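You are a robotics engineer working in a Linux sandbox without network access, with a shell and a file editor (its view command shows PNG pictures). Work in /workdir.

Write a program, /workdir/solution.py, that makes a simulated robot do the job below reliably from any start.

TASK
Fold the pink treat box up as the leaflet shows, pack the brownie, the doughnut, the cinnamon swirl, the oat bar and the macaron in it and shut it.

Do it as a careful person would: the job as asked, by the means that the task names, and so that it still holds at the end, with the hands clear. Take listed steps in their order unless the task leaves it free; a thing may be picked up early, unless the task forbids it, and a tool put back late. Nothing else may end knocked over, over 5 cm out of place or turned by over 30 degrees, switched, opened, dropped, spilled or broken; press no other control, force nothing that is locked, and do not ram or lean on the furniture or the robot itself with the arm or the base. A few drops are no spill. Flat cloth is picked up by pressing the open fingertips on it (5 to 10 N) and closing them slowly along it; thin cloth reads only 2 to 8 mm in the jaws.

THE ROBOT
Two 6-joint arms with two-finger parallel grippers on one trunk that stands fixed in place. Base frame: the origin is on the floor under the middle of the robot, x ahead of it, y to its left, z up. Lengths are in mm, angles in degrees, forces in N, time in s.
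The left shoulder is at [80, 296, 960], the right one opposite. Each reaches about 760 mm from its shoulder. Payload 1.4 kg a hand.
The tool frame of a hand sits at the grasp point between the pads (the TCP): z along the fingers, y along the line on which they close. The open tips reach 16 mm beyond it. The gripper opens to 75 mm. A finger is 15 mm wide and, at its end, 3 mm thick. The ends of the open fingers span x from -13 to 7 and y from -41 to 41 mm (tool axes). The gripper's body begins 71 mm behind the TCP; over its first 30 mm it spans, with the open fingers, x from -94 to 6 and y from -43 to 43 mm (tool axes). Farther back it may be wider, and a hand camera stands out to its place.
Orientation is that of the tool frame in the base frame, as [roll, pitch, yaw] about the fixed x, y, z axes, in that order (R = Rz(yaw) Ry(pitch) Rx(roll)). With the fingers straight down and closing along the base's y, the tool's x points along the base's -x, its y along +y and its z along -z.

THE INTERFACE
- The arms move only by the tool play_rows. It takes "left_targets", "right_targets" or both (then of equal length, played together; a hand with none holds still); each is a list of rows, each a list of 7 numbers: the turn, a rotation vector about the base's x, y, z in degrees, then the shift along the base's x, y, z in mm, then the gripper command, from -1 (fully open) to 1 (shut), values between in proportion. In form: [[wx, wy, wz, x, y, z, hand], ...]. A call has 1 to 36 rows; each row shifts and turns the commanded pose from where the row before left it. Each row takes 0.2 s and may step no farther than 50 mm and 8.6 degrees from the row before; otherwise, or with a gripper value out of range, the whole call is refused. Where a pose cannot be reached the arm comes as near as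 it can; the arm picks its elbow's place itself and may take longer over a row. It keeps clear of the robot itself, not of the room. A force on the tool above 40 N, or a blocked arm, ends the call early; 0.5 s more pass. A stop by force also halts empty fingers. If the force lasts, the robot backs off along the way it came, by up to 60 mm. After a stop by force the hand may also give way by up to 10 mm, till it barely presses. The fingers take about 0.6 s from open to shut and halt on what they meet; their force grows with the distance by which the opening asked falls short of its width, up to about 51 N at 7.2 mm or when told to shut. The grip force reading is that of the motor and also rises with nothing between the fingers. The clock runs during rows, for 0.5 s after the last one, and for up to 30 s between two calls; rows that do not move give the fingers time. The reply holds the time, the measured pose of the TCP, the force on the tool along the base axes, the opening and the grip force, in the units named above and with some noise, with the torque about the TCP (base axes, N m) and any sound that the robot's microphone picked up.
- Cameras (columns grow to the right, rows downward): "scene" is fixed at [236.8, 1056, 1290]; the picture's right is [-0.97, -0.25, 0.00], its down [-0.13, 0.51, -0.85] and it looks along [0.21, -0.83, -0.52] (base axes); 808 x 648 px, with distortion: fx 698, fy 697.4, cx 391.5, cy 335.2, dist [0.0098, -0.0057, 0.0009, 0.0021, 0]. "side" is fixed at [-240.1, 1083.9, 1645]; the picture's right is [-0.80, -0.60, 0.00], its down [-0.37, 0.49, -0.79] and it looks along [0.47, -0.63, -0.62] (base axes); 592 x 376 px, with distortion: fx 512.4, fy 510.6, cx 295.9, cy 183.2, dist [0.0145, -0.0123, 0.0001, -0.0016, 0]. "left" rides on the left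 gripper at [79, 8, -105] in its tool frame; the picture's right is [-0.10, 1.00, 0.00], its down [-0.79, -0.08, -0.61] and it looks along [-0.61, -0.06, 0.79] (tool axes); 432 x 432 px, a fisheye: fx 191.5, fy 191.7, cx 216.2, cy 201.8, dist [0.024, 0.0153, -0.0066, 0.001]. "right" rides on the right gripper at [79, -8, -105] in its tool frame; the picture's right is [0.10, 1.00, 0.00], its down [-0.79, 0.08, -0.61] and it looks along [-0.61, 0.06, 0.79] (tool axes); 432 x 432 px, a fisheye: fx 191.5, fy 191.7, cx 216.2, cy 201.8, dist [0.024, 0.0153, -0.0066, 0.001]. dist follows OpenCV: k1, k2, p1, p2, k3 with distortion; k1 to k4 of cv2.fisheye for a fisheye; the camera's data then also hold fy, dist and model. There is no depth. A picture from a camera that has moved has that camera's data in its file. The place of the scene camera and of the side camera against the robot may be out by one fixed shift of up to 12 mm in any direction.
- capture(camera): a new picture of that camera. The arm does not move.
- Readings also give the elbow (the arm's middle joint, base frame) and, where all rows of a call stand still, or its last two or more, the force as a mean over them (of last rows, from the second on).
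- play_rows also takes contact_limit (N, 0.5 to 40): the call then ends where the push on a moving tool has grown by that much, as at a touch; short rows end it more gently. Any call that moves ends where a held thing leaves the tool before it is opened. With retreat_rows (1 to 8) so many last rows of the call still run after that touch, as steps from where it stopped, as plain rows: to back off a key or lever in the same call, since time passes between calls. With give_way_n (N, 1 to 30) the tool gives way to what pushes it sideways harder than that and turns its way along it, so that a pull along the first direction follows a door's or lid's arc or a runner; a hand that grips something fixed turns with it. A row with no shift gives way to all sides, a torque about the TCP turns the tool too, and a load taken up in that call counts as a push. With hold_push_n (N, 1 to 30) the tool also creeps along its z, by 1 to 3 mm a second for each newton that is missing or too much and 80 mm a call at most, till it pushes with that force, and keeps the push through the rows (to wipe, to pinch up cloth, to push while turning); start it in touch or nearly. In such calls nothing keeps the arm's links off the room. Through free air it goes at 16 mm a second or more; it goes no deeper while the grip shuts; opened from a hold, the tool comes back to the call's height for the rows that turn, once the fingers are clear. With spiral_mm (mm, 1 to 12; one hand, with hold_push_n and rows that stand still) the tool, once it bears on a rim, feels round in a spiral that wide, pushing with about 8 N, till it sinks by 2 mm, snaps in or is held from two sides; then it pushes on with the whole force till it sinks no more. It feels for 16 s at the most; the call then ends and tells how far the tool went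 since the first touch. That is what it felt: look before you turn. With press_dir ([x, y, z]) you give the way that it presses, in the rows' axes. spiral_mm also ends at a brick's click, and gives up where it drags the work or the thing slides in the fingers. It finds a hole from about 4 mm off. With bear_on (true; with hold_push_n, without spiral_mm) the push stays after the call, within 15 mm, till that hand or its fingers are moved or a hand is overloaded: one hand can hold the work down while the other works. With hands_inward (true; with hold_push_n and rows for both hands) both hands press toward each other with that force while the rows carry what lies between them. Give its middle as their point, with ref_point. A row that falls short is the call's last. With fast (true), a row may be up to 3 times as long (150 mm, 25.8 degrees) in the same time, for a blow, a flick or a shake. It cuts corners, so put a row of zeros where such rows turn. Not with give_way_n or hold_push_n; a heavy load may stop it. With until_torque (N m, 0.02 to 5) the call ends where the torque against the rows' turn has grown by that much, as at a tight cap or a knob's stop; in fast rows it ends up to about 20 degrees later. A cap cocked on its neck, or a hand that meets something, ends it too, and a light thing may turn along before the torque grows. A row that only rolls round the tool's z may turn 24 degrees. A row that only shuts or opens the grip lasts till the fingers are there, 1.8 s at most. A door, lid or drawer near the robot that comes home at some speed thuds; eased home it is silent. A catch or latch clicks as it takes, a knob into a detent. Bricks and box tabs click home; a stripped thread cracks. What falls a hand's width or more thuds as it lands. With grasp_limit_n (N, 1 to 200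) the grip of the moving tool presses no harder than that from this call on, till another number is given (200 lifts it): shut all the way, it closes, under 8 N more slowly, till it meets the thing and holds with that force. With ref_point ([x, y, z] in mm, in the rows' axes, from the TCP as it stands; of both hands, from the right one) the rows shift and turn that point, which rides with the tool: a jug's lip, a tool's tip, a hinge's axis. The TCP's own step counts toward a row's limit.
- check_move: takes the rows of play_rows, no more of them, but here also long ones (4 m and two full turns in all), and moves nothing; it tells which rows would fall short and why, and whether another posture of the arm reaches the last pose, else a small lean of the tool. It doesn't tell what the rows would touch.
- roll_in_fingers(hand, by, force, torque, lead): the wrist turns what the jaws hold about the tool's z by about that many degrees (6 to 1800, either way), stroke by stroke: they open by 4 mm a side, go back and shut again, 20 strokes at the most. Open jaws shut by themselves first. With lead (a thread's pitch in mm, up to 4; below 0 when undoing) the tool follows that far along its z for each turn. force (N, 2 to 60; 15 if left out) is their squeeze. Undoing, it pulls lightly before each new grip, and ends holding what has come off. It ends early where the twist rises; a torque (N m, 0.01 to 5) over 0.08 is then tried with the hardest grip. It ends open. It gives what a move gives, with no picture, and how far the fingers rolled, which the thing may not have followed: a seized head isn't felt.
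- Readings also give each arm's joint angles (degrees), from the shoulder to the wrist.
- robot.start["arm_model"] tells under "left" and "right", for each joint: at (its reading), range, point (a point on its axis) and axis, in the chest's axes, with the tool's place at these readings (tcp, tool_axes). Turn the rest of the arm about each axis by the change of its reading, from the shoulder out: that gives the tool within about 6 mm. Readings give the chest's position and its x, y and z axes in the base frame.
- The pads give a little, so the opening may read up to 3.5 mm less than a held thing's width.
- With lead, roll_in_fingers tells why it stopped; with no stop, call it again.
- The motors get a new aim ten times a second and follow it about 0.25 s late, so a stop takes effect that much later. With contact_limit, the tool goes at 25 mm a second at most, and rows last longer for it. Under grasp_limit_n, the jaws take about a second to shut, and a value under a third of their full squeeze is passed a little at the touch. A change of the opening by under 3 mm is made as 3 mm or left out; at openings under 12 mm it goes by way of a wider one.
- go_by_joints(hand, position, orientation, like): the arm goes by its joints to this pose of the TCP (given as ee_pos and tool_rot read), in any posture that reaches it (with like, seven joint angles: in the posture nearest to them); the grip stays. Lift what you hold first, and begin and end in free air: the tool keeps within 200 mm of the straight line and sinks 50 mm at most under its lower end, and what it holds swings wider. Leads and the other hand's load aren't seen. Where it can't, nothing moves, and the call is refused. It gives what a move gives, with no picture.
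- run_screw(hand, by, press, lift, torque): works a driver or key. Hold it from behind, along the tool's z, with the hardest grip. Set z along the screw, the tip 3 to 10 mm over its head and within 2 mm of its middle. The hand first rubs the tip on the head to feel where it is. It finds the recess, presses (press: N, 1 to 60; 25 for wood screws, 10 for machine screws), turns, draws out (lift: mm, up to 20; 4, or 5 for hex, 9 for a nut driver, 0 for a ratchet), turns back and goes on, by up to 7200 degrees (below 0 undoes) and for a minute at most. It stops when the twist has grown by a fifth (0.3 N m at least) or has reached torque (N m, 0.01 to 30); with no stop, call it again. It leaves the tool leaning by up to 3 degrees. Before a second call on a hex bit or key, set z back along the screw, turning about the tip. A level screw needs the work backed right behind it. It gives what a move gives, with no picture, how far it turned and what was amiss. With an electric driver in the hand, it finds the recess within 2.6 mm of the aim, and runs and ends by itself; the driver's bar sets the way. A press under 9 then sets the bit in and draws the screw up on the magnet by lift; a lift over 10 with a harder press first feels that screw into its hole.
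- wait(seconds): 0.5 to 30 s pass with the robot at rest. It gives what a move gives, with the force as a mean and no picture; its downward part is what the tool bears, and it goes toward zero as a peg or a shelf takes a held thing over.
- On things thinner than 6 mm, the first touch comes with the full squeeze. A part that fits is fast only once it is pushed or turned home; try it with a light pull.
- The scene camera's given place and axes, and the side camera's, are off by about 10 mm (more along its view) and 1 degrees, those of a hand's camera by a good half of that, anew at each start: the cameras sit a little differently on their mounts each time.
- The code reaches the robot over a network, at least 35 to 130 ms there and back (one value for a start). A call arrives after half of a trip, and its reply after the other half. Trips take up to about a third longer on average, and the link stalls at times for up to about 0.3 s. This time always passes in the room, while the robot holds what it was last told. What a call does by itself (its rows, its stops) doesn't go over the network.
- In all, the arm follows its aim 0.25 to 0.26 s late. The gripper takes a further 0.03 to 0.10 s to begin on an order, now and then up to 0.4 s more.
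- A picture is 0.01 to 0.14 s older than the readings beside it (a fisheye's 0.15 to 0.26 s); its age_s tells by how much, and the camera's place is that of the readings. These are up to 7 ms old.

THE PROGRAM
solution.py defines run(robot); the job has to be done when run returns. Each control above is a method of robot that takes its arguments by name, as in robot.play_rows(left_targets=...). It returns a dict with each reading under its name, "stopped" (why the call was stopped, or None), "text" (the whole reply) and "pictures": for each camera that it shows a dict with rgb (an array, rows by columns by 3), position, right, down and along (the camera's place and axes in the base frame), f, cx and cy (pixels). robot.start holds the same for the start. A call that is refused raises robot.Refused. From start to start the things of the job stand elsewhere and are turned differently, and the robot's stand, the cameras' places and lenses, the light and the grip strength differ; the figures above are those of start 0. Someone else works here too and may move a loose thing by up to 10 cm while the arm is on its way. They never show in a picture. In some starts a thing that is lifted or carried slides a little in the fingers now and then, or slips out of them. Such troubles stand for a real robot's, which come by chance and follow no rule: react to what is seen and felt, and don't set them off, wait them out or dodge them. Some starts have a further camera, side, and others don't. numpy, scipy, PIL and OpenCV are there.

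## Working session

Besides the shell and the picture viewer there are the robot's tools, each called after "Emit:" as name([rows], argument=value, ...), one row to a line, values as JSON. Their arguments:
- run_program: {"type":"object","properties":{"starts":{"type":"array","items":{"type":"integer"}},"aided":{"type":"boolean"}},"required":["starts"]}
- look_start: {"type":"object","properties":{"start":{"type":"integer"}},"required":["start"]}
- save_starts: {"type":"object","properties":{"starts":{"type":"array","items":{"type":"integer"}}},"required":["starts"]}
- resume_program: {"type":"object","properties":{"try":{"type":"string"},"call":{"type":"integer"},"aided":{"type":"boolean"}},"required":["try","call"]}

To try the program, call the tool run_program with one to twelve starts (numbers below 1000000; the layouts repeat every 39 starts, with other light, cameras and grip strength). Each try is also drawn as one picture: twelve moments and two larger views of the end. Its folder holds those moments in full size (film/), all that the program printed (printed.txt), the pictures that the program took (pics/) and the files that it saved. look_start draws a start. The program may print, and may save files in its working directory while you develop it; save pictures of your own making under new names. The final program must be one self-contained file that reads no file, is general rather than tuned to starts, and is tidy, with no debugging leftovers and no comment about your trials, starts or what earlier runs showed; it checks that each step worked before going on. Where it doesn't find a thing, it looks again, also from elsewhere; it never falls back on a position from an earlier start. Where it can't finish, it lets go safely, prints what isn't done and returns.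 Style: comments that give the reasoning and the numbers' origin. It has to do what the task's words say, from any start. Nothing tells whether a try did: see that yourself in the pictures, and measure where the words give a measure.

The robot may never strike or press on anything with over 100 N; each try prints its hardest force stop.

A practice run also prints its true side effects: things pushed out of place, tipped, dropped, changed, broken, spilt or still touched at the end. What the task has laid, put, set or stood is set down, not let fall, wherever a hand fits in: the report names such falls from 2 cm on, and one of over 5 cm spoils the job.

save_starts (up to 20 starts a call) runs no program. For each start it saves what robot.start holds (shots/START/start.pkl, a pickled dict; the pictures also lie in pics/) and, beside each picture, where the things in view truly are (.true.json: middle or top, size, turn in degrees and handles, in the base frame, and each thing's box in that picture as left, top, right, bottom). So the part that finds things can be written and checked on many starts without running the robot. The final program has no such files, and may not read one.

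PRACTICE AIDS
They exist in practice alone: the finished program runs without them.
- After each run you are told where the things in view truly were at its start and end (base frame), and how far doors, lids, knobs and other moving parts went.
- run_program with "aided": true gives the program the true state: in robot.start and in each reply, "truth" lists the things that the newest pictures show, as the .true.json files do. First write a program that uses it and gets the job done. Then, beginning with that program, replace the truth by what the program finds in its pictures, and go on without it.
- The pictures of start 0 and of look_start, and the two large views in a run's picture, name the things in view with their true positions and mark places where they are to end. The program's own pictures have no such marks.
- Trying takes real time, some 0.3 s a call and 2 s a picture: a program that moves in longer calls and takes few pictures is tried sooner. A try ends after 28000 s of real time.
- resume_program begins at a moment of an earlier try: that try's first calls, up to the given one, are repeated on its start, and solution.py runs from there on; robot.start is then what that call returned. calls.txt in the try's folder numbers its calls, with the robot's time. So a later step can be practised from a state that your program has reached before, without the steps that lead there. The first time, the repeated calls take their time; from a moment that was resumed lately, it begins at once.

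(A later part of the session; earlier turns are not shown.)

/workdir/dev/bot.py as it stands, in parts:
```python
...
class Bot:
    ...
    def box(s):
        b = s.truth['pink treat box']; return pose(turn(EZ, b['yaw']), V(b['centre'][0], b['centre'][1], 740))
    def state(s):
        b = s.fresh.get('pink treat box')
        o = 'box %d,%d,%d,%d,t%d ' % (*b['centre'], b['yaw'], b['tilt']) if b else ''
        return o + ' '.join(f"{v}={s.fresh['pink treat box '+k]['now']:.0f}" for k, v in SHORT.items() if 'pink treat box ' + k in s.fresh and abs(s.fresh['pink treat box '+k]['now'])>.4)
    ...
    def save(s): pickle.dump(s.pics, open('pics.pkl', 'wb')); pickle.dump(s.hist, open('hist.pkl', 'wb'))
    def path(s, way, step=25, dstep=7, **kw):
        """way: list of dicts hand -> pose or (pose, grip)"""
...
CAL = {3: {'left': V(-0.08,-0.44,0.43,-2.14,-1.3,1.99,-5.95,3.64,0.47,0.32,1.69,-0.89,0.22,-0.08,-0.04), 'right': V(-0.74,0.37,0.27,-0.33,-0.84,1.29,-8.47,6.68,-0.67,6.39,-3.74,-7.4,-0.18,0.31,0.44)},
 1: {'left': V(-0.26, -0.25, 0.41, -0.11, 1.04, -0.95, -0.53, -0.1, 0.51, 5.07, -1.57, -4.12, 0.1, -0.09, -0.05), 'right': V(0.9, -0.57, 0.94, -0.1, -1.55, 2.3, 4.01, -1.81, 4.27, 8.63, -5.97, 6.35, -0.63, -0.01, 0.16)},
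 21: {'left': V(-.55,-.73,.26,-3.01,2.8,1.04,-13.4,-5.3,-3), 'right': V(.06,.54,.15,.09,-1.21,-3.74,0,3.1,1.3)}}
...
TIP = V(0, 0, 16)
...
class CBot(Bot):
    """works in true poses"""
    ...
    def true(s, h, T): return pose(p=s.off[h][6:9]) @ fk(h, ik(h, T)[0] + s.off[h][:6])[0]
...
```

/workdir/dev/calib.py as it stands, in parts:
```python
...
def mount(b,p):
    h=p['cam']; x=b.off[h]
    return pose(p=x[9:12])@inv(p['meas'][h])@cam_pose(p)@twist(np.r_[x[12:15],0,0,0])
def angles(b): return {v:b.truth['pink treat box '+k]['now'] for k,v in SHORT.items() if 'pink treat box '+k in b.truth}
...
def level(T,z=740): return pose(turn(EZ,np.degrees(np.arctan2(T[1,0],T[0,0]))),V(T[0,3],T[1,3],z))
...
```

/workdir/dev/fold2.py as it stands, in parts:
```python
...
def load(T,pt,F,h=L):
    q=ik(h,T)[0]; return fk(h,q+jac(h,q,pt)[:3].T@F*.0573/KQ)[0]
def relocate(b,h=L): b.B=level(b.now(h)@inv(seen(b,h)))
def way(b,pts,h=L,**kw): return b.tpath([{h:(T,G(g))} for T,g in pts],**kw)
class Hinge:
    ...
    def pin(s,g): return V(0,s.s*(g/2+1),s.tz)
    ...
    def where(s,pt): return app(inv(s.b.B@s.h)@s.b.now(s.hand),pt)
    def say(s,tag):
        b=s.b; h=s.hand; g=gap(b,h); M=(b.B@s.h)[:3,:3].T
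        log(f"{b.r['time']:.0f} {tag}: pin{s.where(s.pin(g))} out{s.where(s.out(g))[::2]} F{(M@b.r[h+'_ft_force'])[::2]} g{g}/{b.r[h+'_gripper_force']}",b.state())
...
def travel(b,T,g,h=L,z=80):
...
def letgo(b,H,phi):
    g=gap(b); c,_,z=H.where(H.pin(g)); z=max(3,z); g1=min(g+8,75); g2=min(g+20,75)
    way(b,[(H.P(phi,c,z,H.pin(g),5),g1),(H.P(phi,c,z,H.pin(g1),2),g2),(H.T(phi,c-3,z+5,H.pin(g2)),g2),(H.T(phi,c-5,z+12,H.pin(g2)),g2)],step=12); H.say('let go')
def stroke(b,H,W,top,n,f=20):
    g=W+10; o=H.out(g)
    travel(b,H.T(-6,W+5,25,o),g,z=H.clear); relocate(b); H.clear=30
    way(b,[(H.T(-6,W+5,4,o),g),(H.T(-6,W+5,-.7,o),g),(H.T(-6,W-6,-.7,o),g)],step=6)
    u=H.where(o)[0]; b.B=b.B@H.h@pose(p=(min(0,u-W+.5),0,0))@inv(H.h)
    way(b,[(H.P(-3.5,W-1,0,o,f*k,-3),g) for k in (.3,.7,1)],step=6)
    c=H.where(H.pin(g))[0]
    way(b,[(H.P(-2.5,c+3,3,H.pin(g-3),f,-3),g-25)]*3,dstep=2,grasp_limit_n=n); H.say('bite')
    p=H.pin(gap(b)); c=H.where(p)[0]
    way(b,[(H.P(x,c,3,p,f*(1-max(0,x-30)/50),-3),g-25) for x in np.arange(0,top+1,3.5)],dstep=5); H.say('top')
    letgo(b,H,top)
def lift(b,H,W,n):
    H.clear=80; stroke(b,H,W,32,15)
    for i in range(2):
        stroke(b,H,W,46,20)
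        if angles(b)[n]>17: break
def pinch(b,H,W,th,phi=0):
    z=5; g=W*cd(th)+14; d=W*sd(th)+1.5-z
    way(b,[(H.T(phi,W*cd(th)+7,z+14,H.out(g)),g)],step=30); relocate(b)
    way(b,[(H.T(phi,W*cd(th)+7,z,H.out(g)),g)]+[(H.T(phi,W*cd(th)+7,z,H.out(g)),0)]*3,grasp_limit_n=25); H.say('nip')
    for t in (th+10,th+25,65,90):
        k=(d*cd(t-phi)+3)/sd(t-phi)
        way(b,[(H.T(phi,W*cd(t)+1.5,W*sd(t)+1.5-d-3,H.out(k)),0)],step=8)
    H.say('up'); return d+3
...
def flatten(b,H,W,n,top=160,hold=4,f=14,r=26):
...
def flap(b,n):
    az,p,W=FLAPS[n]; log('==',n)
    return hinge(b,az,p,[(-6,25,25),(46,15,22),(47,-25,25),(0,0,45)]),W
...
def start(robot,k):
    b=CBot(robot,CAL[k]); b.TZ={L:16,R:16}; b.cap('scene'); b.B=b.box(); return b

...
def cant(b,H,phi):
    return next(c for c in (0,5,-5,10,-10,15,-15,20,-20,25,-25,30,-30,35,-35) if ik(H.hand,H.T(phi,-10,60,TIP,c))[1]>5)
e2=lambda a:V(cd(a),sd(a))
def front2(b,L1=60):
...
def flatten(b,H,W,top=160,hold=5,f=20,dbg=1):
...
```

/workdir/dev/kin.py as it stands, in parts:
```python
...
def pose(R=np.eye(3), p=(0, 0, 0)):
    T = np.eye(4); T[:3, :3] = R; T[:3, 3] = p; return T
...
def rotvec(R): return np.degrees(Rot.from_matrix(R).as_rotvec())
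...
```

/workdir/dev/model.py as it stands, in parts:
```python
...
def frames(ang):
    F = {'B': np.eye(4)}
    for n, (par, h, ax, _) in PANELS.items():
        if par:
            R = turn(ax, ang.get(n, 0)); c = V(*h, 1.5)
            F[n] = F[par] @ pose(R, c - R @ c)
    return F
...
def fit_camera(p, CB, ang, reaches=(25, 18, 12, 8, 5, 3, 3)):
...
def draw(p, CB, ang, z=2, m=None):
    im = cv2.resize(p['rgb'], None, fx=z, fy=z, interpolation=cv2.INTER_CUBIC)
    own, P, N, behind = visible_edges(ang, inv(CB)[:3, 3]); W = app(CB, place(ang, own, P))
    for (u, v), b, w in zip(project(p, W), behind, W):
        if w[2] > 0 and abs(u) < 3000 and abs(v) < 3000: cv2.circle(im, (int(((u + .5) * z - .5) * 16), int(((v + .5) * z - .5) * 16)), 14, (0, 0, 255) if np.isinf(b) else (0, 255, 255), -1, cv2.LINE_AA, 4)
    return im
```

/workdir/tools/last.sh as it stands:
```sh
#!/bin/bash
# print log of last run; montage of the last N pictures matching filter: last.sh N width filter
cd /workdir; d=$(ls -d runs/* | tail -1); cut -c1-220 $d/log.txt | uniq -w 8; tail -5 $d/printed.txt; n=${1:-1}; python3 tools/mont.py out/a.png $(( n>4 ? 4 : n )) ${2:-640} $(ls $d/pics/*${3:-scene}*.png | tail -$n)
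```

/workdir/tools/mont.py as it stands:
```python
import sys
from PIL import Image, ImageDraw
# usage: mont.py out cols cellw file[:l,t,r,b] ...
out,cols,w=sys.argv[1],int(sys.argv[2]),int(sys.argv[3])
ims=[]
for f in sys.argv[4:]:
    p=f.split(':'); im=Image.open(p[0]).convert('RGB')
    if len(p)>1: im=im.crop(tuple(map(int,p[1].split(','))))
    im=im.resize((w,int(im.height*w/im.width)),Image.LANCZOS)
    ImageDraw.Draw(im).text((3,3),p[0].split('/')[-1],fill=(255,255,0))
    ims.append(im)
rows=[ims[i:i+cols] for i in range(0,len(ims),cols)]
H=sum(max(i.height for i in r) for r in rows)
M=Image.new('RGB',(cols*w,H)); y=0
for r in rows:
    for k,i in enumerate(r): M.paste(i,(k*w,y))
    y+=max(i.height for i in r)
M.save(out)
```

Emit:
resume_program(try="037_start1", call=38, aided=true)

```text
start 1: the program ran to its end; ended at 95 s after 13 calls; force stops 0; side effects: none; picture: runs/042_start1/film.png
truly, at the start (base frame, mm): pink treat box middle [395.0, 230.0, 741.0], turned -2.0 degrees; brownie middle [275.0, -77.0, 766.0], turned -86.0 degrees; pink treat box inside top [395.0, 232.0, 743.0], turned -2.0 degrees; doughnut middle [359.0, -76.0, 763.0], turned -90.0 degrees; cinnamon swirl middle [445.0, -76.0, 763.0], turned -50.0 degrees; oat bar middle [299.0, -180.0, 763.0], turned -3.0 degrees; macaron middle [419.0, -179.0, 764.0], turned -90.0 degrees; pink treat box front wall middle [391.0, 124.0, 741.0], turned to -0.0 degrees (shut 90.0, open 0.0); pink treat box wall top middle [390.0, 95.0, 741.0], turned to -0.0 degrees (shut 90.0, open 0.0); pink treat box left front ear middle [268.0, 130.0, 741.0], turned to -0.0 degrees (shut 90.0, open 0.0); pink treat box left side middle [272.0, 235.0, 741.0], turned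 to 0.0 degrees (shut 90.0, open 0.0); pink treat box inner wall middle [389.0, 65.0, 741.0], turned to -0.0 degrees (shut 90.0, open 0.0); pink treat box right front ear middle [514.0, 120.0, 741.0], turned to -0.0 degrees (shut 90.0, open 0.0); pink treat box right side middle [518.0, 225.0, 741.0], turned to 0.0 degrees (shut 90.0, open 0.0); pink treat box back wall middle [400.0, 336.0, 741.0], turned to -0.0 degrees (shut 90.0, open 0.0); pink treat box left back ear middle [277.0, 340.0, 741.0], turned to 0.0 degrees (shut 90.0, open 0.0)
truly, at the end (base frame, mm): pink treat box middle [389.0, 226.0, 742.0], turned -2.0 degrees; brownie middle [275.0, -77.0, 766.0], turned -86.0 degrees; pink treat box inside top [389.0, 228.0, 743.0], turned -2.0 degrees; doughnut middle [359.0, -76.0, 763.0], turned -90.0 degrees; cinnamon swirl middle [445.0, -76.0, 763.0], turned -50.0 degrees; oat bar middle [299.0, -180.0, 763.0], turned -3.0 degrees; macaron middle [419.0, -179.0, 764.0], turned -90.0 degrees; pink treat box right side middle [487.0, 223.0, 768.0], turned to 87.6 degrees (shut 90.0, open 0.0); pink treat box right back ear middle [496.0, 327.0, 768.0], turned to -11.9 degrees (shut 90.0, open 0.0); pink treat box right front ear middle [489.0, 118.0, 768.0], turned to -11.7 degrees (shut 90.0, open 0.0); pink treat box back wall middle [392.0, 332.0, 742.0], turned to 0.0 degrees (shut 90.0, open 0.0); pink treat box front wall middle [386.0, 120.0, 742.0], turned to 0.2 degrees (shut 90.0, open 0.0); pink treat box wall top middle [385.0, 90.0, 742.0], turned to -0.2 degrees (shut 90.0, open 0.0); pink treat box inner wall middle [384.0, 63.0, 751.0], turned to 20.4 degrees (shut 90.0, open 0.0); pink treat box right lid wing middle [508.0, 432.0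, 742.0], turned to 0.0 degrees (shut 90.0, open 0.0); box leaflet middle [706.0, 138.0, 873.0], turned -81.0 degrees
truly, parts that move: pink treat box front wall turns from 90 (shut) to 0 (open) degrees: -0 at the start, -0 to 0.2 on the way, 0.2 at the end; pink treat box wall top turns from 90 (shut) to 0 (open) degrees: -0 at the start, -0.2 to -0 on the way, -0.2 at the end; pink treat box left front ear turns from 90 (shut) to 0 (open) degrees: -0 at the start, -0 to -0 on the way, -0 at the end; pink treat box left side turns from 90 (shut) to 0 (open) degrees: 0 at the start, 0 to 0 on the way, 0 at the end; pink treat box inner wall turns from 90 (shut) to 0 (open) degrees: -0 at the start, -0 to 20.4 on the way, 20.4 at the end; pink treat box right front ear turns from 90 (shut) to 0 (open) degrees: -0 at the start, -31.6 to -0 on the way, -11.7 at the end; pink treat box right side turns from 90 (shut) to 0 (open) degrees: 0 at the start, 0 to 149.5 on the way, 87.6 at the end; pink treat box back wall turns from 90 (shut) to 0 (open) degrees: -0 at the start, -0.2 to -0 on the way, 0 at the end
```

```bash
cd /workdir && tools/last.sh 2 700 _
```

```text
== RS
78 pin: pin[-47.3   3.    0.8] out[27.8  4. ] F[-1.  19.4] g74.2/0.0 box 389,226,741,-2,t0 IW=20 RS=67
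81 95: pin[-48.2   1.9  -0.8] out[-2.8 37. ] F[-8.9 27.6] g58.0/0.0 box 390,226,741,-2,t0 IW=20 RS=102
82 108: pin[-46.2   2.4  -0.3] out[-10.3  35.3] F[ 0.3 14.7] g49.6/0.0 box 390,226,741,-2,t0 IW=20 RS=111
84 121: pin[-47.4   2.8  -1.2] out[-19.6  30.9] F[-0.9 14.5] g41.5/0.1 box 390,226,741,-2,t0 IW=20 RS=122
84 134: pin[-47.9   3.1  -1.5] out[-27.7  24.9] F[ 1.  15.2] g32.2/0.1 box 389,226,741,-2,t0 IW=20 RS=133
86 147: pin[-48.    3.1  -2.3] out[-33.4  17.7] F[ 4.2 15.3] g23.8/2.9 box 389,226,741,-2,t0 IW=20 RFE=-13 RBE=-13 RS=142
87 160: pin[-48.8   3.5  -1.8] out[-37.4  12.4] F[ 4. 16.] g17.2/7.8 box 389,226,741,-2,t0 IW=20 RFE=-20 RBE=-20 RS=146
92 held: pin[-49.9   3.6  -3.1] out[-38.4  11. ] F[ 3. 17.] g17.2/7.9 box 389,226,741,-2,t0 IW=20 RFE=-31 RBE=-32 RS=149
95 rest: pin[-31.8   1.5  29.6] out[43.6 33.3] F[-0.3  0.9] g74.5/0.0 box 389,226,742,-2,t0 IW=20 RFE=-12 RBE=-12 RS=88
```

```bash
cd /workdir
cat >> dev/fold2.py <<'E'
def overfold(b,H,W,d,top,phi=0):
    pt=V(0,0,H.tz+W-d); c=H.where(pt)[0]
    way(b,[(H.T(x,c,1.5,pt),0) for x in np.linspace(phi,top-90,9)]); H.say('over')
    way(b,[(H.T(x,c,2,pt),0) for x in np.linspace(top-90,0,7)]+[(H.T(0,c,2,pt),74)]*3,dstep=8.4,grasp_limit_n=200); H.say('free')
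def side(b,n):
    H,W=flap(b,n); lift(b,H,W,n)
    d=pinch(b,H,W,angles(b)[n]); overfold(b,H,W,d,132); flatten(b,H,W,n)
def ear(b,n,top=155,f=10,hold=4):
    sx=1 if n[0]=='R' else -1; sy=1 if n[1]=='B' else -1; A=angles(b); S=n[0]+'S'
    def T(e,s,up=0,side=84):
        F=frames({S:84,n:e})[n]; M=np.c_[V(0,s,0),np.cross(V(-sx,0,0),V(0,s,0)),V(-sx,0,0)]
        return b.B@pose(p=(sx*40*(cd(side)-cd(84)),0,0))@F@at(M,(sx*(148.5-24+up),sy*(75.7+(51 if s*sy>0 else 40)),1.5),V(-3,0,b.TZ[L]))
    m=[min(ik(L,T(e,s))[1] for e in np.linspace(0,top,12)) for s in (1,-1)]; s=(1,-1)[int(np.argmax(m))]; log('==',n,np.array(m))
    travel(b,T(A.get(n,0),s,40,A[S]),40); relocate(b); A=angles(b); e0=A.get(n,0)
    way(b,[(T(e0,s,0,A[S]),40)]+[(T(e0,s),0)]*5,grasp_limit_n=30)
    way(b,[(load(T(x,s),V(0,0,0),V(0,0,-np.interp(x,[20,90],[7,f]))),0) for x in np.linspace(e0,top,21)]+[(load(T(top,s),V(0,0,0),V(0,0,-f)),0)]*(5*hold),dstep=8.4); log(b.state())
    way(b,[(T(x,s),0) for x in np.linspace(top,88,9)]+[(T(88,s),30)]*2+[(T(88,s,35),30)],dstep=8.4); log(b.state())
def pin_base(b,p=(0,8),f=18):
    M=ori(0,25,-90)
    travel(b,b.B@at(M,(*p,40)),0); relocate(b)
    way(b,[(b.B@at(M,(*p,8)),0)]+[(load(b.B@at(M,(*p,3-.2*f*k)),TIP,V(0,0,-f*k)),0) for k in (0,.25,.5,.75,1)],step=12); b.rep('pin','l')
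E
cat > solution.py <<'E'
import sys; sys.path.insert(0,'/workdir/dev')
from fold2 import *
def run(robot):
    b=start(robot,1); b.strict=1
    side(b,'LS')
    for n in ('LFE','RFE','RBE','LBE'): ear(b,n)
    b.cap('scene'); b.strict=0; front2(b); b.save()
E
tail -2 runs/042_start1/calls.txt
```

```text
50 95.2 s play_rows
51 95.3 s capture
```

Emit:
resume_program(try="042_start1", call=51, aided=true)

```text
start 1: the program ran to its end; ended at 150 s after 30 calls; force stops 1, the hardest at 69 N; side effects: treat box is still touched; treat box left side is still touched; treat box right side is still touched; picture: runs/043_start1/film.png
truly, at the start (base frame, mm): pink treat box middle [395.0, 230.0, 741.0], turned -2.0 degrees; brownie middle [275.0, -77.0, 766.0], turned -86.0 degrees; pink treat box inside top [395.0, 232.0, 743.0], turned -2.0 degrees; doughnut middle [359.0, -76.0, 763.0], turned -90.0 degrees; cinnamon swirl middle [445.0, -76.0, 763.0], turned -50.0 degrees; oat bar middle [299.0, -180.0, 763.0], turned -3.0 degrees; macaron middle [419.0, -179.0, 764.0], turned -90.0 degrees; pink treat box front wall middle [391.0, 124.0, 741.0], turned to -0.0 degrees (shut 90.0, open 0.0); pink treat box wall top middle [390.0, 95.0, 741.0], turned to -0.0 degrees (shut 90.0, open 0.0); pink treat box left front ear middle [268.0, 130.0, 741.0], turned to -0.0 degrees (shut 90.0, open 0.0); pink treat box left side middle [272.0, 235.0, 741.0], turned to 0.0 degrees (shut 90.0, open 0.0); pink treat box inner wall middle [389.0, 65.0, 741.0], turned to -0.0 degrees (shut 90.0, open 0.0); pink treat box right front ear middle [514.0, 120.0, 741.0], turned to -0.0 degrees (shut 90.0, open 0.0); pink treat box right side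 middle [518.0, 225.0, 741.0], turned to 0.0 degrees (shut 90.0, open 0.0); pink treat box back wall middle [400.0, 336.0, 741.0], turned to -0.0 degrees (shut 90.0, open 0.0); pink treat box left back ear middle [277.0, 340.0, 741.0], turned to 0.0 degrees (shut 90.0, open 0.0)
truly, at the end (base frame, mm): pink treat box middle [378.0, 224.0, 741.0], turned -2.0 degrees; brownie middle [275.0, -77.0, 766.0], turned -86.0 degrees; pink treat box inside top [378.0, 226.0, 743.0], turned -2.0 degrees; doughnut middle [359.0, -76.0, 763.0], turned -90.0 degrees; cinnamon swirl middle [445.0, -76.0, 763.0], turned -50.0 degrees; oat bar middle [299.0, -180.0, 763.0], turned -3.0 degrees; macaron middle [419.0, -179.0, 764.0], turned -90.0 degrees; pink treat box left side middle [298.0, 227.0, 762.0], turned to 128.2 degrees (shut 90.0, open 0.0); pink treat box left back ear middle [301.0, 332.0, 762.0], turned to -0.0 degrees (shut 90.0, open 0.0); pink treat box left front ear middle [295.0, 122.0, 762.0], turned to -0.4 degrees (shut 90.0, open 0.0); pink treat box back wall middle [381.0, 330.0, 741.0], turned to 0.0 degrees (shut 90.0, open 0.0); pink treat box front wall middle [375.0, 119.0, 742.0], turned to 0.1 degrees (shut 90.0, open 0.0); pink treat box wall top middle [375.0, 89.0, 742.0], turned to -0.1 degrees (shut 90.0, open 0.0); pink treat box right side middle [476.0, 221.0, 768.0], turned to 88.0 degrees (shut 90.0, open 0.0); pink treat box inner wall middle [374.0, 61.0, 751.0], turned to 20.3 degrees (shut 90.0, open 0.0); pink treat box right back ear middle [485.0, 326.0, 768.0], turned to -11.9 degrees (shut 90.0, open 0.0)
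truly, parts that move: pink treat box front wall turns from 90 (shut) to 0 (open) degrees: -0 at the start, -0 to 0.2 on the way, 0.1 at the end; pink treat box wall top turns from 90 (shut) to 0 (open) degrees: -0 at the start, -0.2 to -0 on the way, -0.1 at the end; pink treat box left front ear turns from 90 (shut) to 0 (open) degrees: -0 at the start, -0.4 to 0.2 on the way, -0.4 at the end; pink treat box left side turns from 90 (shut) to 0 (open) degrees: 0 at the start, 0 to 131.1 on the way, 128.2 at the end; pink treat box inner wall turns from 90 (shut) to 0 (open) degrees: -0 at the start, -0 to 20.4 on the way, 20.3 at the end; pink treat box right front ear turns from 90 (shut) to 0 (open) degrees: -0 at the start, -31.6 to -0 on the way, -11.7 at the end; pink treat box right side turns from 90 (shut) to 0 (open) degrees: 0 at the start, 0 to 149.5 on the way, 88 at the end; pink treat box back wall turns from 90 (shut) to 0 (open) degrees: -0 at the start, -0.2 to 0.1 on the way, 0 at the end
```

```bash
cd /workdir && tools/last.sh 4 500 _
```

```text
== LS
margins [0.4 2.3]
104 bite: pin[ 6.7 -0.7 -1.4] out[61.6 -3.1] F[ 1.6 29.2] g53.9/12.3 box 385,226,742,-2,t0 IW=20 RS=88
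108 top: pin[ 4.5 -0.   1.8] out[47.  26.9] F[-2.  28.4] g48.4/9.2 box 386,226,741,-2,t0 IW=20 LS=33 RS=87
109 let go: pin[ 1.   1.3 13.7] out[59.4 50.4] F[ 0.1 -1.4] g68.0/0.0 box 386,226,742,-2,t0 IW=20 LS=9 RS=87
117 bite: pin[ 4.8  0.3 -0.4] out[60.2 -2.3] F[ 0.8 27.4] g54.4/17.1 box 381,226,742,-2,t0 IW=20 LS=9 RS=87
120 top: pin[ 4.9 -0.1  2.4] out[39.7 37.3] F[-0.1 16.5] g48.3/16.6 box 381,226,741,-2,t0 IW=20 LS=58 RS=87
123 let go: pin[ 1.2  1.1 13.1] out[49.5 63.4] F[-0.1  0.2] g68.7/0.1 box 381,226,742,-2,t0 IW=20 LS=25 RS=87
132 nip: pin[7.5 0.8 6.2] out[46.6  6.7] F[ 2.  16.8] g38.1/21.1 box 383,226,741,-2,t0 IW=20 LS=28 RS=87
138 up: pin[-3.3  1.  33.4] out[ 0.2 33.4] F[0.5 6. ] g2.5/22.7 box 384,225,741,-2,t0 IW=20 LS=88 RS=87
140 over: pin[-21.5   1.   25.6] out[-19.   27.9] F[1.  4.2] g2.5/21.8 box 383,225,741,-2,t0 IW=20 RFE=-12 LS=131 RS=87
143 free: pin[-37.8   0.8  32.4] out[37.4 33.1] F[-1.2  0.2] g74.2/0.0 box 381,226,742,-2,t0 IW=20 LS=66 RS=87
145 pin: pin[-40.9  -1.3   1.1] out[34.   5.8] F[ 2.  23.5] g74.0/0.1 box 381,226,741,-2,t0 IW=20 LS=66 RS=87
148 95: pin[-41.1  -1.2   1.6] out[-2.7 38.5] F[-2.1 18.7] g52.2/0.0 box 380,226,741,-2,t0 IW=20 RBE=-12 LS=108 RS=87
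149 108: pin[-40.4  -0.8   1.7] out[-11.  37.] F[-1.9 19.1] g44.9/0.1 box 380,226,741,-2,t0 IW=20 RBE=-12 LS=118 RS=87
STOP stopped in row 2 (left hand): the force on the tool passed its limit at 69 N (th
box 378,224,741,-2,t0 IW=20 RBE=-12 LS=128 RS=88
```

```bash
cd /workdir
cat > tools/chk.py <<'E'
import sys,pickle,os; sys.path.insert(0,'/workdir/dev'); os.chdir('/workdir/out')
from calib import *
P=pickle.load(open(f'../runs/{sys.argv[1]}/pics.pkl','rb')); b=CBot.__new__(CBot); b.off=CAL[int(sys.argv[1].split('start')[1])]; ims=[]
for i,p in enumerate(P):
    h=p['cam']
    if h not in MOUNT: continue
    b.truth=p['truth']; M=mount(b,p); T=b.true(h,p['meas'][h]); C0=inv(T@M)@b.box(); A=angles(b)
    CB,m=fit_camera(p,C0,A,(8,5,3,3)); S=inv(M@CB); S0=inv(b.box())@T
    print(i,'tip',app(S0,TIP),'d',app(S,TIP)-app(S0,TIP),'rot',rotvec(S[:3,:3]@S0[:3,:3].T),'lev',app(inv(level(T@inv(S)))@T,TIP)-app(S0,TIP),int(m[4].sum()),ik(h,T)[0])
    if str(i) in sys.argv[2:]: ims.append(draw(p,CB,A))
if ims: save('a.png',np.hstack(ims))
E
python tools/chk.py 043_start1 1 3; python tools/chk.py 037_start1
```

```text
1 tip [-126.8   -1.2   27.7] d [2.5 1.  1.8] rot [ 0.1  0.1 -0.2] lev [2.4 1.  0. ] 268 [ -7.8   1.9 154.8  17.8   0.4 -95.4]
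2 tip [-125.5   -1.8   28. ] d [1.5 0.6 0.3] rot [ 0.1  0.3 -0.4] lev [1.4 0.7 0. ] 248 [ -7.8   1.6 155.   18.    0.1 -95.8]
3 tip [-119.6   -1.    18.9] d [1.1 0.3 1.2] rot [ 0.2  0.4 -0.1] lev [1.  0.3 0. ] 212 [ -7.1   8.8 149.7  21.7  -0.5 -95.3]
4 tip [-97.7  -1.1  32.8] d [2.1 0.9 0.7] rot [ 0.1  0.1 -0.4] lev [2.  0.9 0. ] 163 [ -6.6   9.7 143.5  27.3  -0.6 -94.6]
1 tip [  -0.3 -165.2   29.7] d [ 2.6  2.2 -0.6] rot [0.5 0.6 0.3] lev [2.3 2.5 0. ] 235 [-34.4  51.   76.5  55.8   4.7 -32.3]
2 tip [  -2.1 -167.    29.5] d [ 3.5  1.3 -2. ] rot [0.4 0.2 0.2] lev [3.4 1.5 0. ] 231 [-34.9  50.8  76.8  55.4   5.  -32.5]
3 tip [120.3  -1.6  31.1] d [2.1 0.  2.3] rot [-0.  -0.5 -0.1] lev [2.4 0.  0. ] 272 [ -4.1  57.4  63.8  64.3  -0.1 -91.7]
4 tip [124.1   1.9  29.7] d [ 2.3 -2.8  0.4] rot [ 0.1 -0.5 -1. ] lev [ 2.6 -2.8  0. ] 243 [ -3.9  57.8  63.5  64.2  -0.1 -92.1]
5 tip [123.    0.8  20.3] d [ 0.9 -0.8 -0.1] rot [ 0.4 -0.5 -0.2] lev [ 1.1 -0.6  0. ] 191 [ -3.8  50.9  78.7  50.1  -0.1 -91.9]
6 tip [92.5  2.2 33.3] d [ 0.4 -1.1  1.4] rot [ 0.1 -0.3 -0.6] lev [ 0.6 -1.1  0. ] 176 [ -4.1  43.4  89.4  46.8  -0.1 -92.4]
7 tip [-110.6   -0.4   29.3] d [ 1.4 -0.3  1.4] rot [ 0.  -0.1  0.1] lev [ 1.4 -0.2  0. ] 221 [ -8.1   1.4 154.7  17.8   0.6 -96.7]
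8 tip [-124.2   -0.4   28.6] d [ 2.  -0.7  0.2] rot [ 0.1 -0.1  0.2] lev [ 2.  -0.7  0. ] 201 [ -8.8  -1.4 157.8  18.1   0.7 -97.6]
9 tip [-118.1   -2.2   19.3] d [2.2 1.5 2. ] rot [ 0.3  0.6 -0.9] lev [2.  1.6 0. ] 162 [ -7.8   6.4 152.5  21.3  -0.3 -96.4]
10 tip [-98.   -0.4  32.6] d [1.3 0.1 1. ] rot [ 0.2  0.  -0.1] lev [1.3 0.2 0. ] 152 [ -7.2   7.  146.8  26.2  -0.3 -95.9]
11 tip [-128.4 -113.    69.7] d [1.9 2.6 0.6] rot [ 1.   0.4 -0.5] lev [1.4 3.8 0. ] 156 [-52.7  13.  127.8  35.7   4.2  38.2]
12 tip [ 111.  -138.9   70. ] d [ 0.6 -0.1 -5.7] rot [ 0.7  0.5 -0.6] lev [0.  0.7 0. ] 257 [ -19.8   55.2   58.9   71.1   -1.7 -108.8]
13 tip [ 98.  127.9  69.4] d [ 0.5 -1.9 -1.5] rot [ 0.3 -0.2 -0.4] lev [ 0.7 -1.5  0. ] 207 [ 2.3 46.3 75.5 64.  -0.  89.3]
14 tip [-115.6  121.4   69.4] d [ 1.6 -2.1  0.1] rot [-0.4 -0.  -0.4] lev [ 1.6 -2.5  0. ] 159 [ 26.4  -2.  145.   31.9  -2.6 -63.2]
16 tip [-2.  15.  41.7] d [ 0.5 -0.3 -0.5] rot [ 0.8 -0.2 -0.2] lev [0.6 0.3 0. ] 242 [  3.3  34.6 107.4  38.8 -24.8   1.7]
17 tip [   0.6 -205.8   38.7] d [-1.9  1.4  2.5] rot [-0.6  0.2 -0.2] lev [-2.  1.  0.] 217 [30.8 43.2 98.3 18.6 28.8 37.2]
```

View /workdir/out/a.png

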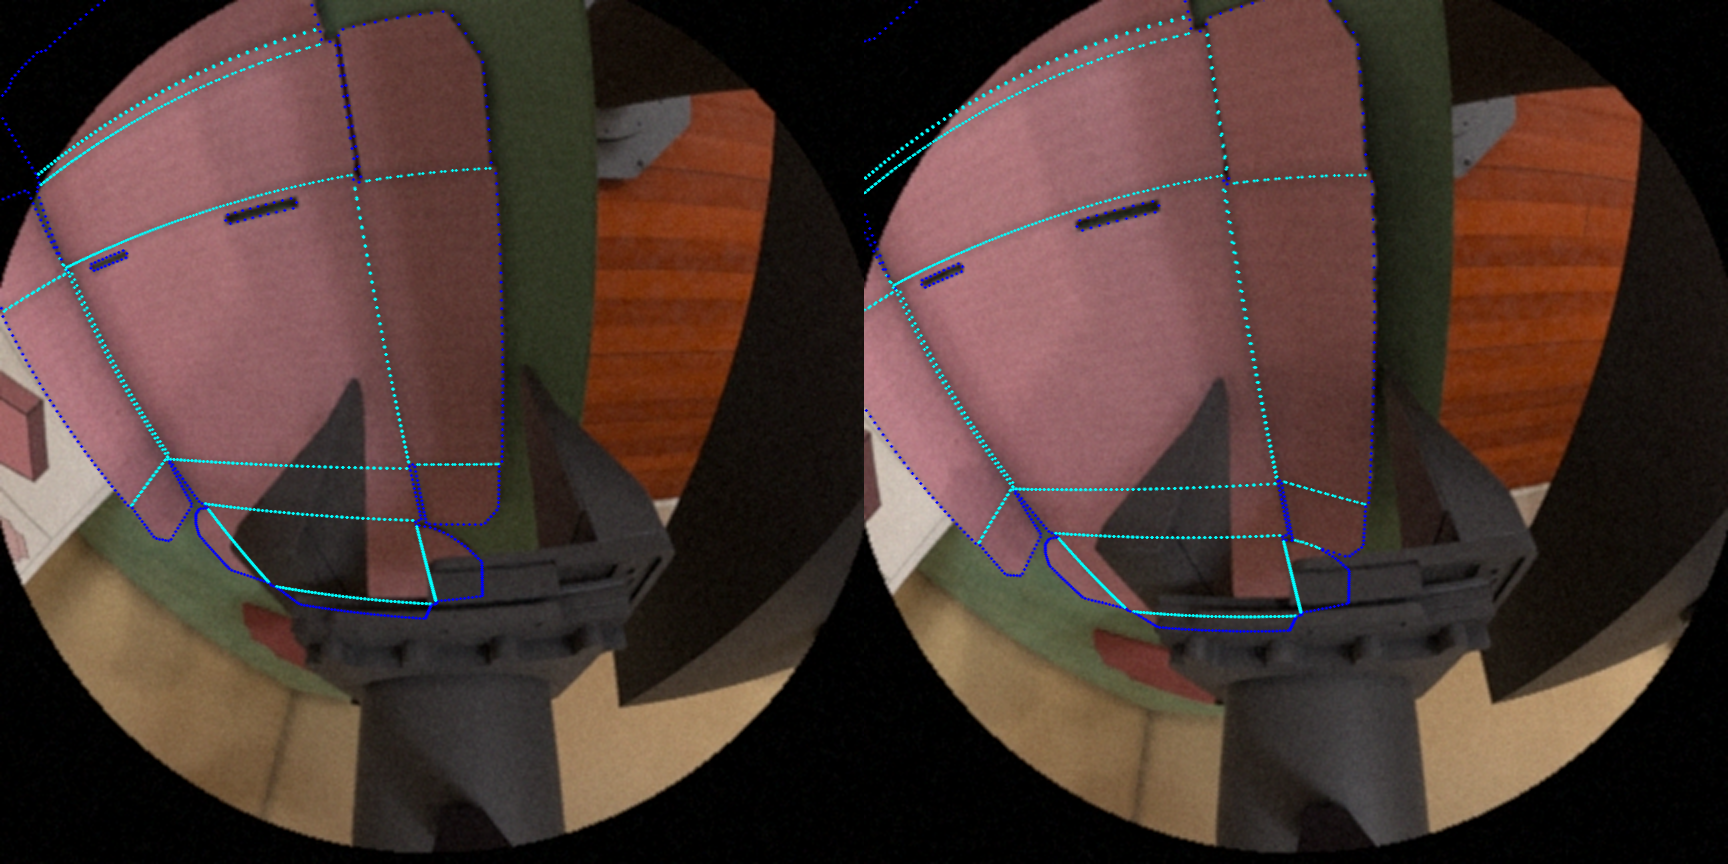

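```bash
cd /workdir
cat > solution.py <<'E'
import sys; sys.path.insert(0,'/workdir/dev')
from fold2 import *
def run(robot):
    b=start(robot,1); b.strict=1
    side(b,'LS'); side(b,'RS')
    H,W=flap(b,'IW'); lift(b,H,W,'IW')
    for n in ('LFE','RFE','RBE','LBE'): ear(b,n)
    b.cap('scene'); b.strict=0; front2(b); b.save()
E
sed -i 's/def stroke(b,H,W,top,n,f=20)/def stroke(b,H,W,top,n,f=18)/; s/return next(c for c in (0,5,-5,10,-10,15,-15,20,-20,25,-25,30,-30,35,-35) if ik(H.hand,H.T(phi,-10,60,TIP,c))\[1\]>5)/C=(0,5,-5,10,-10,15,-15,20,-20,25,-25,30,-30); return max(C,key=lambda c:min(5,ik(H.hand,H.T(phi,-10,60,TIP,c))[1]))/' dev/fold2.py
```

```text
(no output)
```

Emit:
run_program(starts=[1], aided=true)

```text
start 1: the program ran to its end; ended at 28 s after 16 calls; force stops 1, the hardest at 40 N; side effects: treat box is still touched; picture: runs/044_start1/film.png
truly, at the start (base frame, mm): pink treat box middle [395.0, 230.0, 741.0], turned -2.0 degrees; brownie middle [275.0, -77.0, 766.0], turned -86.0 degrees; pink treat box inside top [395.0, 232.0, 743.0], turned -2.0 degrees; doughnut middle [359.0, -76.0, 763.0], turned -90.0 degrees; cinnamon swirl middle [445.0, -76.0, 763.0], turned -50.0 degrees; oat bar middle [299.0, -180.0, 763.0], turned -3.0 degrees; macaron middle [419.0, -179.0, 764.0], turned -90.0 degrees; pink treat box front wall middle [391.0, 124.0, 741.0], turned to -0.0 degrees (shut 90.0, open 0.0); pink treat box wall top middle [390.0, 95.0, 741.0], turned to -0.0 degrees (shut 90.0, open 0.0); pink treat box left front ear middle [268.0, 130.0, 741.0], turned to -0.0 degrees (shut 90.0, open 0.0); pink treat box left side middle [272.0, 235.0, 741.0], turned to 0.0 degrees (shut 90.0, open 0.0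); pink treat box inner wall middle [389.0, 65.0, 741.0], turned to -0.0 degrees (shut 90.0, open 0.0); pink treat box right front ear middle [514.0, 120.0, 741.0], turned to -0.0 degrees (shut 90.0, open 0.0); pink treat box right side middle [518.0, 225.0, 741.0], turned to 0.0 degrees (shut 90.0, open 0.0); pink treat box back wall middle [400.0, 336.0, 741.0], turned to -0.0 degrees (shut 90.0, open 0.0); pink treat box left back ear middle [277.0, 340.0, 741.0], turned to 0.0 degrees (shut 90.0, open 0.0)
truly, at the end (base frame, mm): pink treat box middle [396.0, 231.0, 741.0], turned -2.0 degrees; brownie middle [275.0, -77.0, 766.0], turned -86.0 degrees; pink treat box inside top [396.0, 232.0, 743.0], turned -2.0 degrees; doughnut middle [359.0, -76.0, 763.0], turned -90.0 degrees; cinnamon swirl middle [445.0, -76.0, 763.0], turned -50.0 degrees; oat bar middle [299.0, -180.0, 763.0], turned -3.0 degrees; macaron middle [419.0, -179.0, 764.0], turned -90.0 degrees; pink treat box left side middle [276.0, 235.0, 754.0], turned to 27.0 degrees (shut 90.0, open 0.0); pink treat box left front ear middle [272.0, 130.0, 754.0], turned to 0.0 degrees (shut 90.0, open 0.0); pink treat box left back ear middle [280.0, 340.0, 754.0], turned to 0.0 degrees (shut 90.0, open 0.0); pink treat box front wall middle [392.0, 125.0, 742.0], turned to 0.2 degrees (shut 90.0, open 0.0); pink treat box back wall middle [400.0, 336.0, 742.0], turned to 0.0 degrees (shut 90.0, open 0.0); pink treat box wall top middle [391.0, 95.0, 742.0], turned to -0.0 degrees (shut 90.0, open 0.0); pink treat box inner wall middle [390.0, 66.0, 742.0], turned to -0.0 degrees (shut 90.0, open 0.0); pink treat box left lid wing middle [292.0, 444.0, 742.0], turned to 0.0 degrees (shut 90.0,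 open 0.0); pink treat box right side middle [519.0, 226.0, 742.0], turned to 0.0 degrees (shut 90.0, open 0.0)
truly, parts that move: pink treat box front wall turns from 90 (shut) to 0 (open) degrees: -0 at the start, -0 to 0.2 on the way, 0.2 at the end; pink treat box wall top turns from 90 (shut) to 0 (open) degrees: -0 at the start, -0 to -0 on the way, -0 at the end; pink treat box left front ear turns from 90 (shut) to 0 (open) degrees: -0 at the start, -0 to -0 on the way, 0 at the end; pink treat box left side turns from 90 (shut) to 0 (open) degrees: 0 at the start, 0 to 59.8 on the way, 27 at the end; pink treat box inner wall turns from 90 (shut) to 0 (open) degrees: -0 at the start, -0 to -0 on the way, -0 at the end; pink treat box right front ear turns from 90 (shut) to 0 (open) degrees: -0 at the start, -0 to -0 on the way, -0 at the end; pink treat box right side turns from 90 (shut) to 0 (open) degrees: 0 at the start, 0 to 0 on the way, 0 at the end; pink treat box back wall turns from 90 (shut) to 0 (open) degrees: -0 at the start, -0 to -0 on the way, 0 at the end
```

```bash
cd /workdir && tools/last.sh 4 500 _ | grep -v "let go"
```

```text
== LS
margins [-0.8  1.1]
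11 bite: pin[-0.5  0.1  0.1] out[57.4 -1.9] F[ 5.3 25.6] g56.9/15.7 box 394,230,741,-2,t0 
14 top: pin[ 0.5 -0.9  1.7] out[34.6 21.1] F[ 2.5 16.5] g38.2/0.1 box 396,230,741,-2,t0 LS=10
23 bite: pin[-1.1  0.   0.8] out[56.  -1.6] F[ 2.6 26.1] g56.1/16.9 box 393,230,741,-2,t0 LS=10
27 top: pin[ 2.2 -0.7  5.3] out[34.5 38.2] F[ 2.7 12.9] g45.1/15.0 box 395,230,741,-2,t0 LS=60
STOP stopped in row 2 (left hand): the force on the tool passed its limit at 40 N (th
box 396,231,742,-2,t0 LS=27
```

```bash
cd /workdir && sed -i 's/b.strict=1/b.strict=0/' solution.py && python - <<'E'
s=open('dev/fold2.py').read()
s=s.replace("way(b,[(H.P(phi,c,z,H.pin(g),5),g1),(H.P(phi,c,z,H.pin(g1),2),g2),","way(b,[(H.P(phi,c,z,H.pin(g),4),g+3),(H.P(phi,c,z,H.pin(g1),2),g1),(H.T(phi,c,z+1,H.pin(g1+6)),g1+6),")
open('dev/fold2.py','w').write(s)
E
```

```text
(no output)
```

Emit:
run_program(starts=[1], aided=true)

```text
start 1: the program ran to its end; ended at 277 s after 129 calls; force stops 1, the hardest at 48 N; side effects: treat box is still touched; treat box inner is still touched; treat box right back ear is still touched; picture: runs/045_start1/film.png
truly, at the start (base frame, mm): pink treat box middle [395.0, 230.0, 741.0], turned -2.0 degrees; brownie middle [275.0, -77.0, 766.0], turned -86.0 degrees; pink treat box inside top [395.0, 232.0, 743.0], turned -2.0 degrees; doughnut middle [359.0, -76.0, 763.0], turned -90.0 degrees; cinnamon swirl middle [445.0, -76.0, 763.0], turned -50.0 degrees; oat bar middle [299.0, -180.0, 763.0], turned -3.0 degrees; macaron middle [419.0, -179.0, 764.0], turned -90.0 degrees; pink treat box front wall middle [391.0, 124.0, 741.0], turned to -0.0 degrees (shut 90.0, open 0.0); pink treat box wall top middle [390.0, 95.0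, 741.0], turned to -0.0 degrees (shut 90.0, open 0.0); pink treat box left front ear middle [268.0, 130.0, 741.0], turned to -0.0 degrees (shut 90.0, open 0.0); pink treat box left side middle [272.0, 235.0, 741.0], turned to 0.0 degrees (shut 90.0, open 0.0); pink treat box inner wall middle [389.0, 65.0, 741.0], turned to -0.0 degrees (shut 90.0, open 0.0); pink treat box right front ear middle [514.0, 120.0, 741.0], turned to -0.0 degrees (shut 90.0, open 0.0); pink treat box right side middle [518.0, 225.0, 741.0], turned to 0.0 degrees (shut 90.0, open 0.0); pink treat box back wall middle [400.0, 336.0, 741.0], turned to -0.0 degrees (shut 90.0, open 0.0); pink treat box left back ear middle [277.0, 340.0, 741.0], turned to 0.0 degrees (shut 90.0, open 0.0)
truly, at the end (base frame, mm): pink treat box middle [392.0, 170.0, 741.0], turned -18.0 degrees; brownie middle [275.0, -77.0, 766.0], turned -86.0 degrees; pink treat box inside top [392.0, 172.0, 743.0], turned -18.0 degrees; doughnut middle [364.0, -106.0, 763.0], turned -85.0 degrees; cinnamon swirl middle [443.0, -79.0, 763.0], turned -44.0 degrees; oat bar middle [299.0, -180.0, 763.0], turned -3.0 degrees; macaron middle [419.0, -179.0, 764.0], turned -90.0 degrees; pink treat box inner wall middle [360.0, 73.0, 809.0], turned to 72.7 degrees (shut 90.0, open 0.0); pink treat box wall top middle [356.0, 61.0, 785.0], turned to 1.5 degrees (shut 90.0, open 0.0); pink treat box front wall middle [362.0, 79.0, 762.0], turned to 50.3 degrees (shut 90.0, open 0.0); pink treat box right back ear middle [480.0, 199.0, 767.0], turned to 134.6 degrees (shut 90.0, open 0.0); pink treat box left front ear middle [304.0, 118.0, 768.0], turned to 86.9 degrees (shut 90.0, open 0.0); pink treat box back wall middle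 [425.0, 271.0, 742.0], turned to 0.0 degrees (shut 90.0, open 0.0); pink treat box right side middle [482.0, 140.0, 768.0], turned to 92.7 degrees (shut 90.0, open 0.0); pink treat box left side middle [300.0, 201.0, 768.0], turned to 89.6 degrees (shut 90.0, open 0.0); pink treat box left back ear middle [352.0, 281.0, 768.0], turned to 55.3 degrees (shut 90.0, open 0.0)
truly, parts that move: pink treat box front wall turns from 90 (shut) to 0 (open) degrees: -0 at the start, -0.3 to 85 on the way, 50.3 at the end; pink treat box wall top turns from 90 (shut) to 0 (open) degrees: -0 at the start, -0.2 to 13.3 on the way, 1.5 at the end; pink treat box left front ear turns from 90 (shut) to 0 (open) degrees: -0 at the start, -47 to 149.9 on the way, 86.9 at the end; pink treat box left side turns from 90 (shut) to 0 (open) degrees: 0 at the start, 0 to 151.5 on the way, 89.6 at the end; pink treat box inner wall turns from 90 (shut) to 0 (open) degrees: -0 at the start, -0 to 124.7 on the way, 72.7 at the end; pink treat box right front ear turns from 90 (shut) to 0 (open) degrees: -0 at the start, -52.2 to 0.1 on the way, -22.3 at the end; pink treat box right side turns from 90 (shut) to 0 (open) degrees: 0 at the start, -0.2 to 153.2 on the way, 92.7 at the end; pink treat box back wall turns from 90 (shut) to 0 (open) degrees: -0 at the start, -2.1 to 0.2 on the way, 0 at the end
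```

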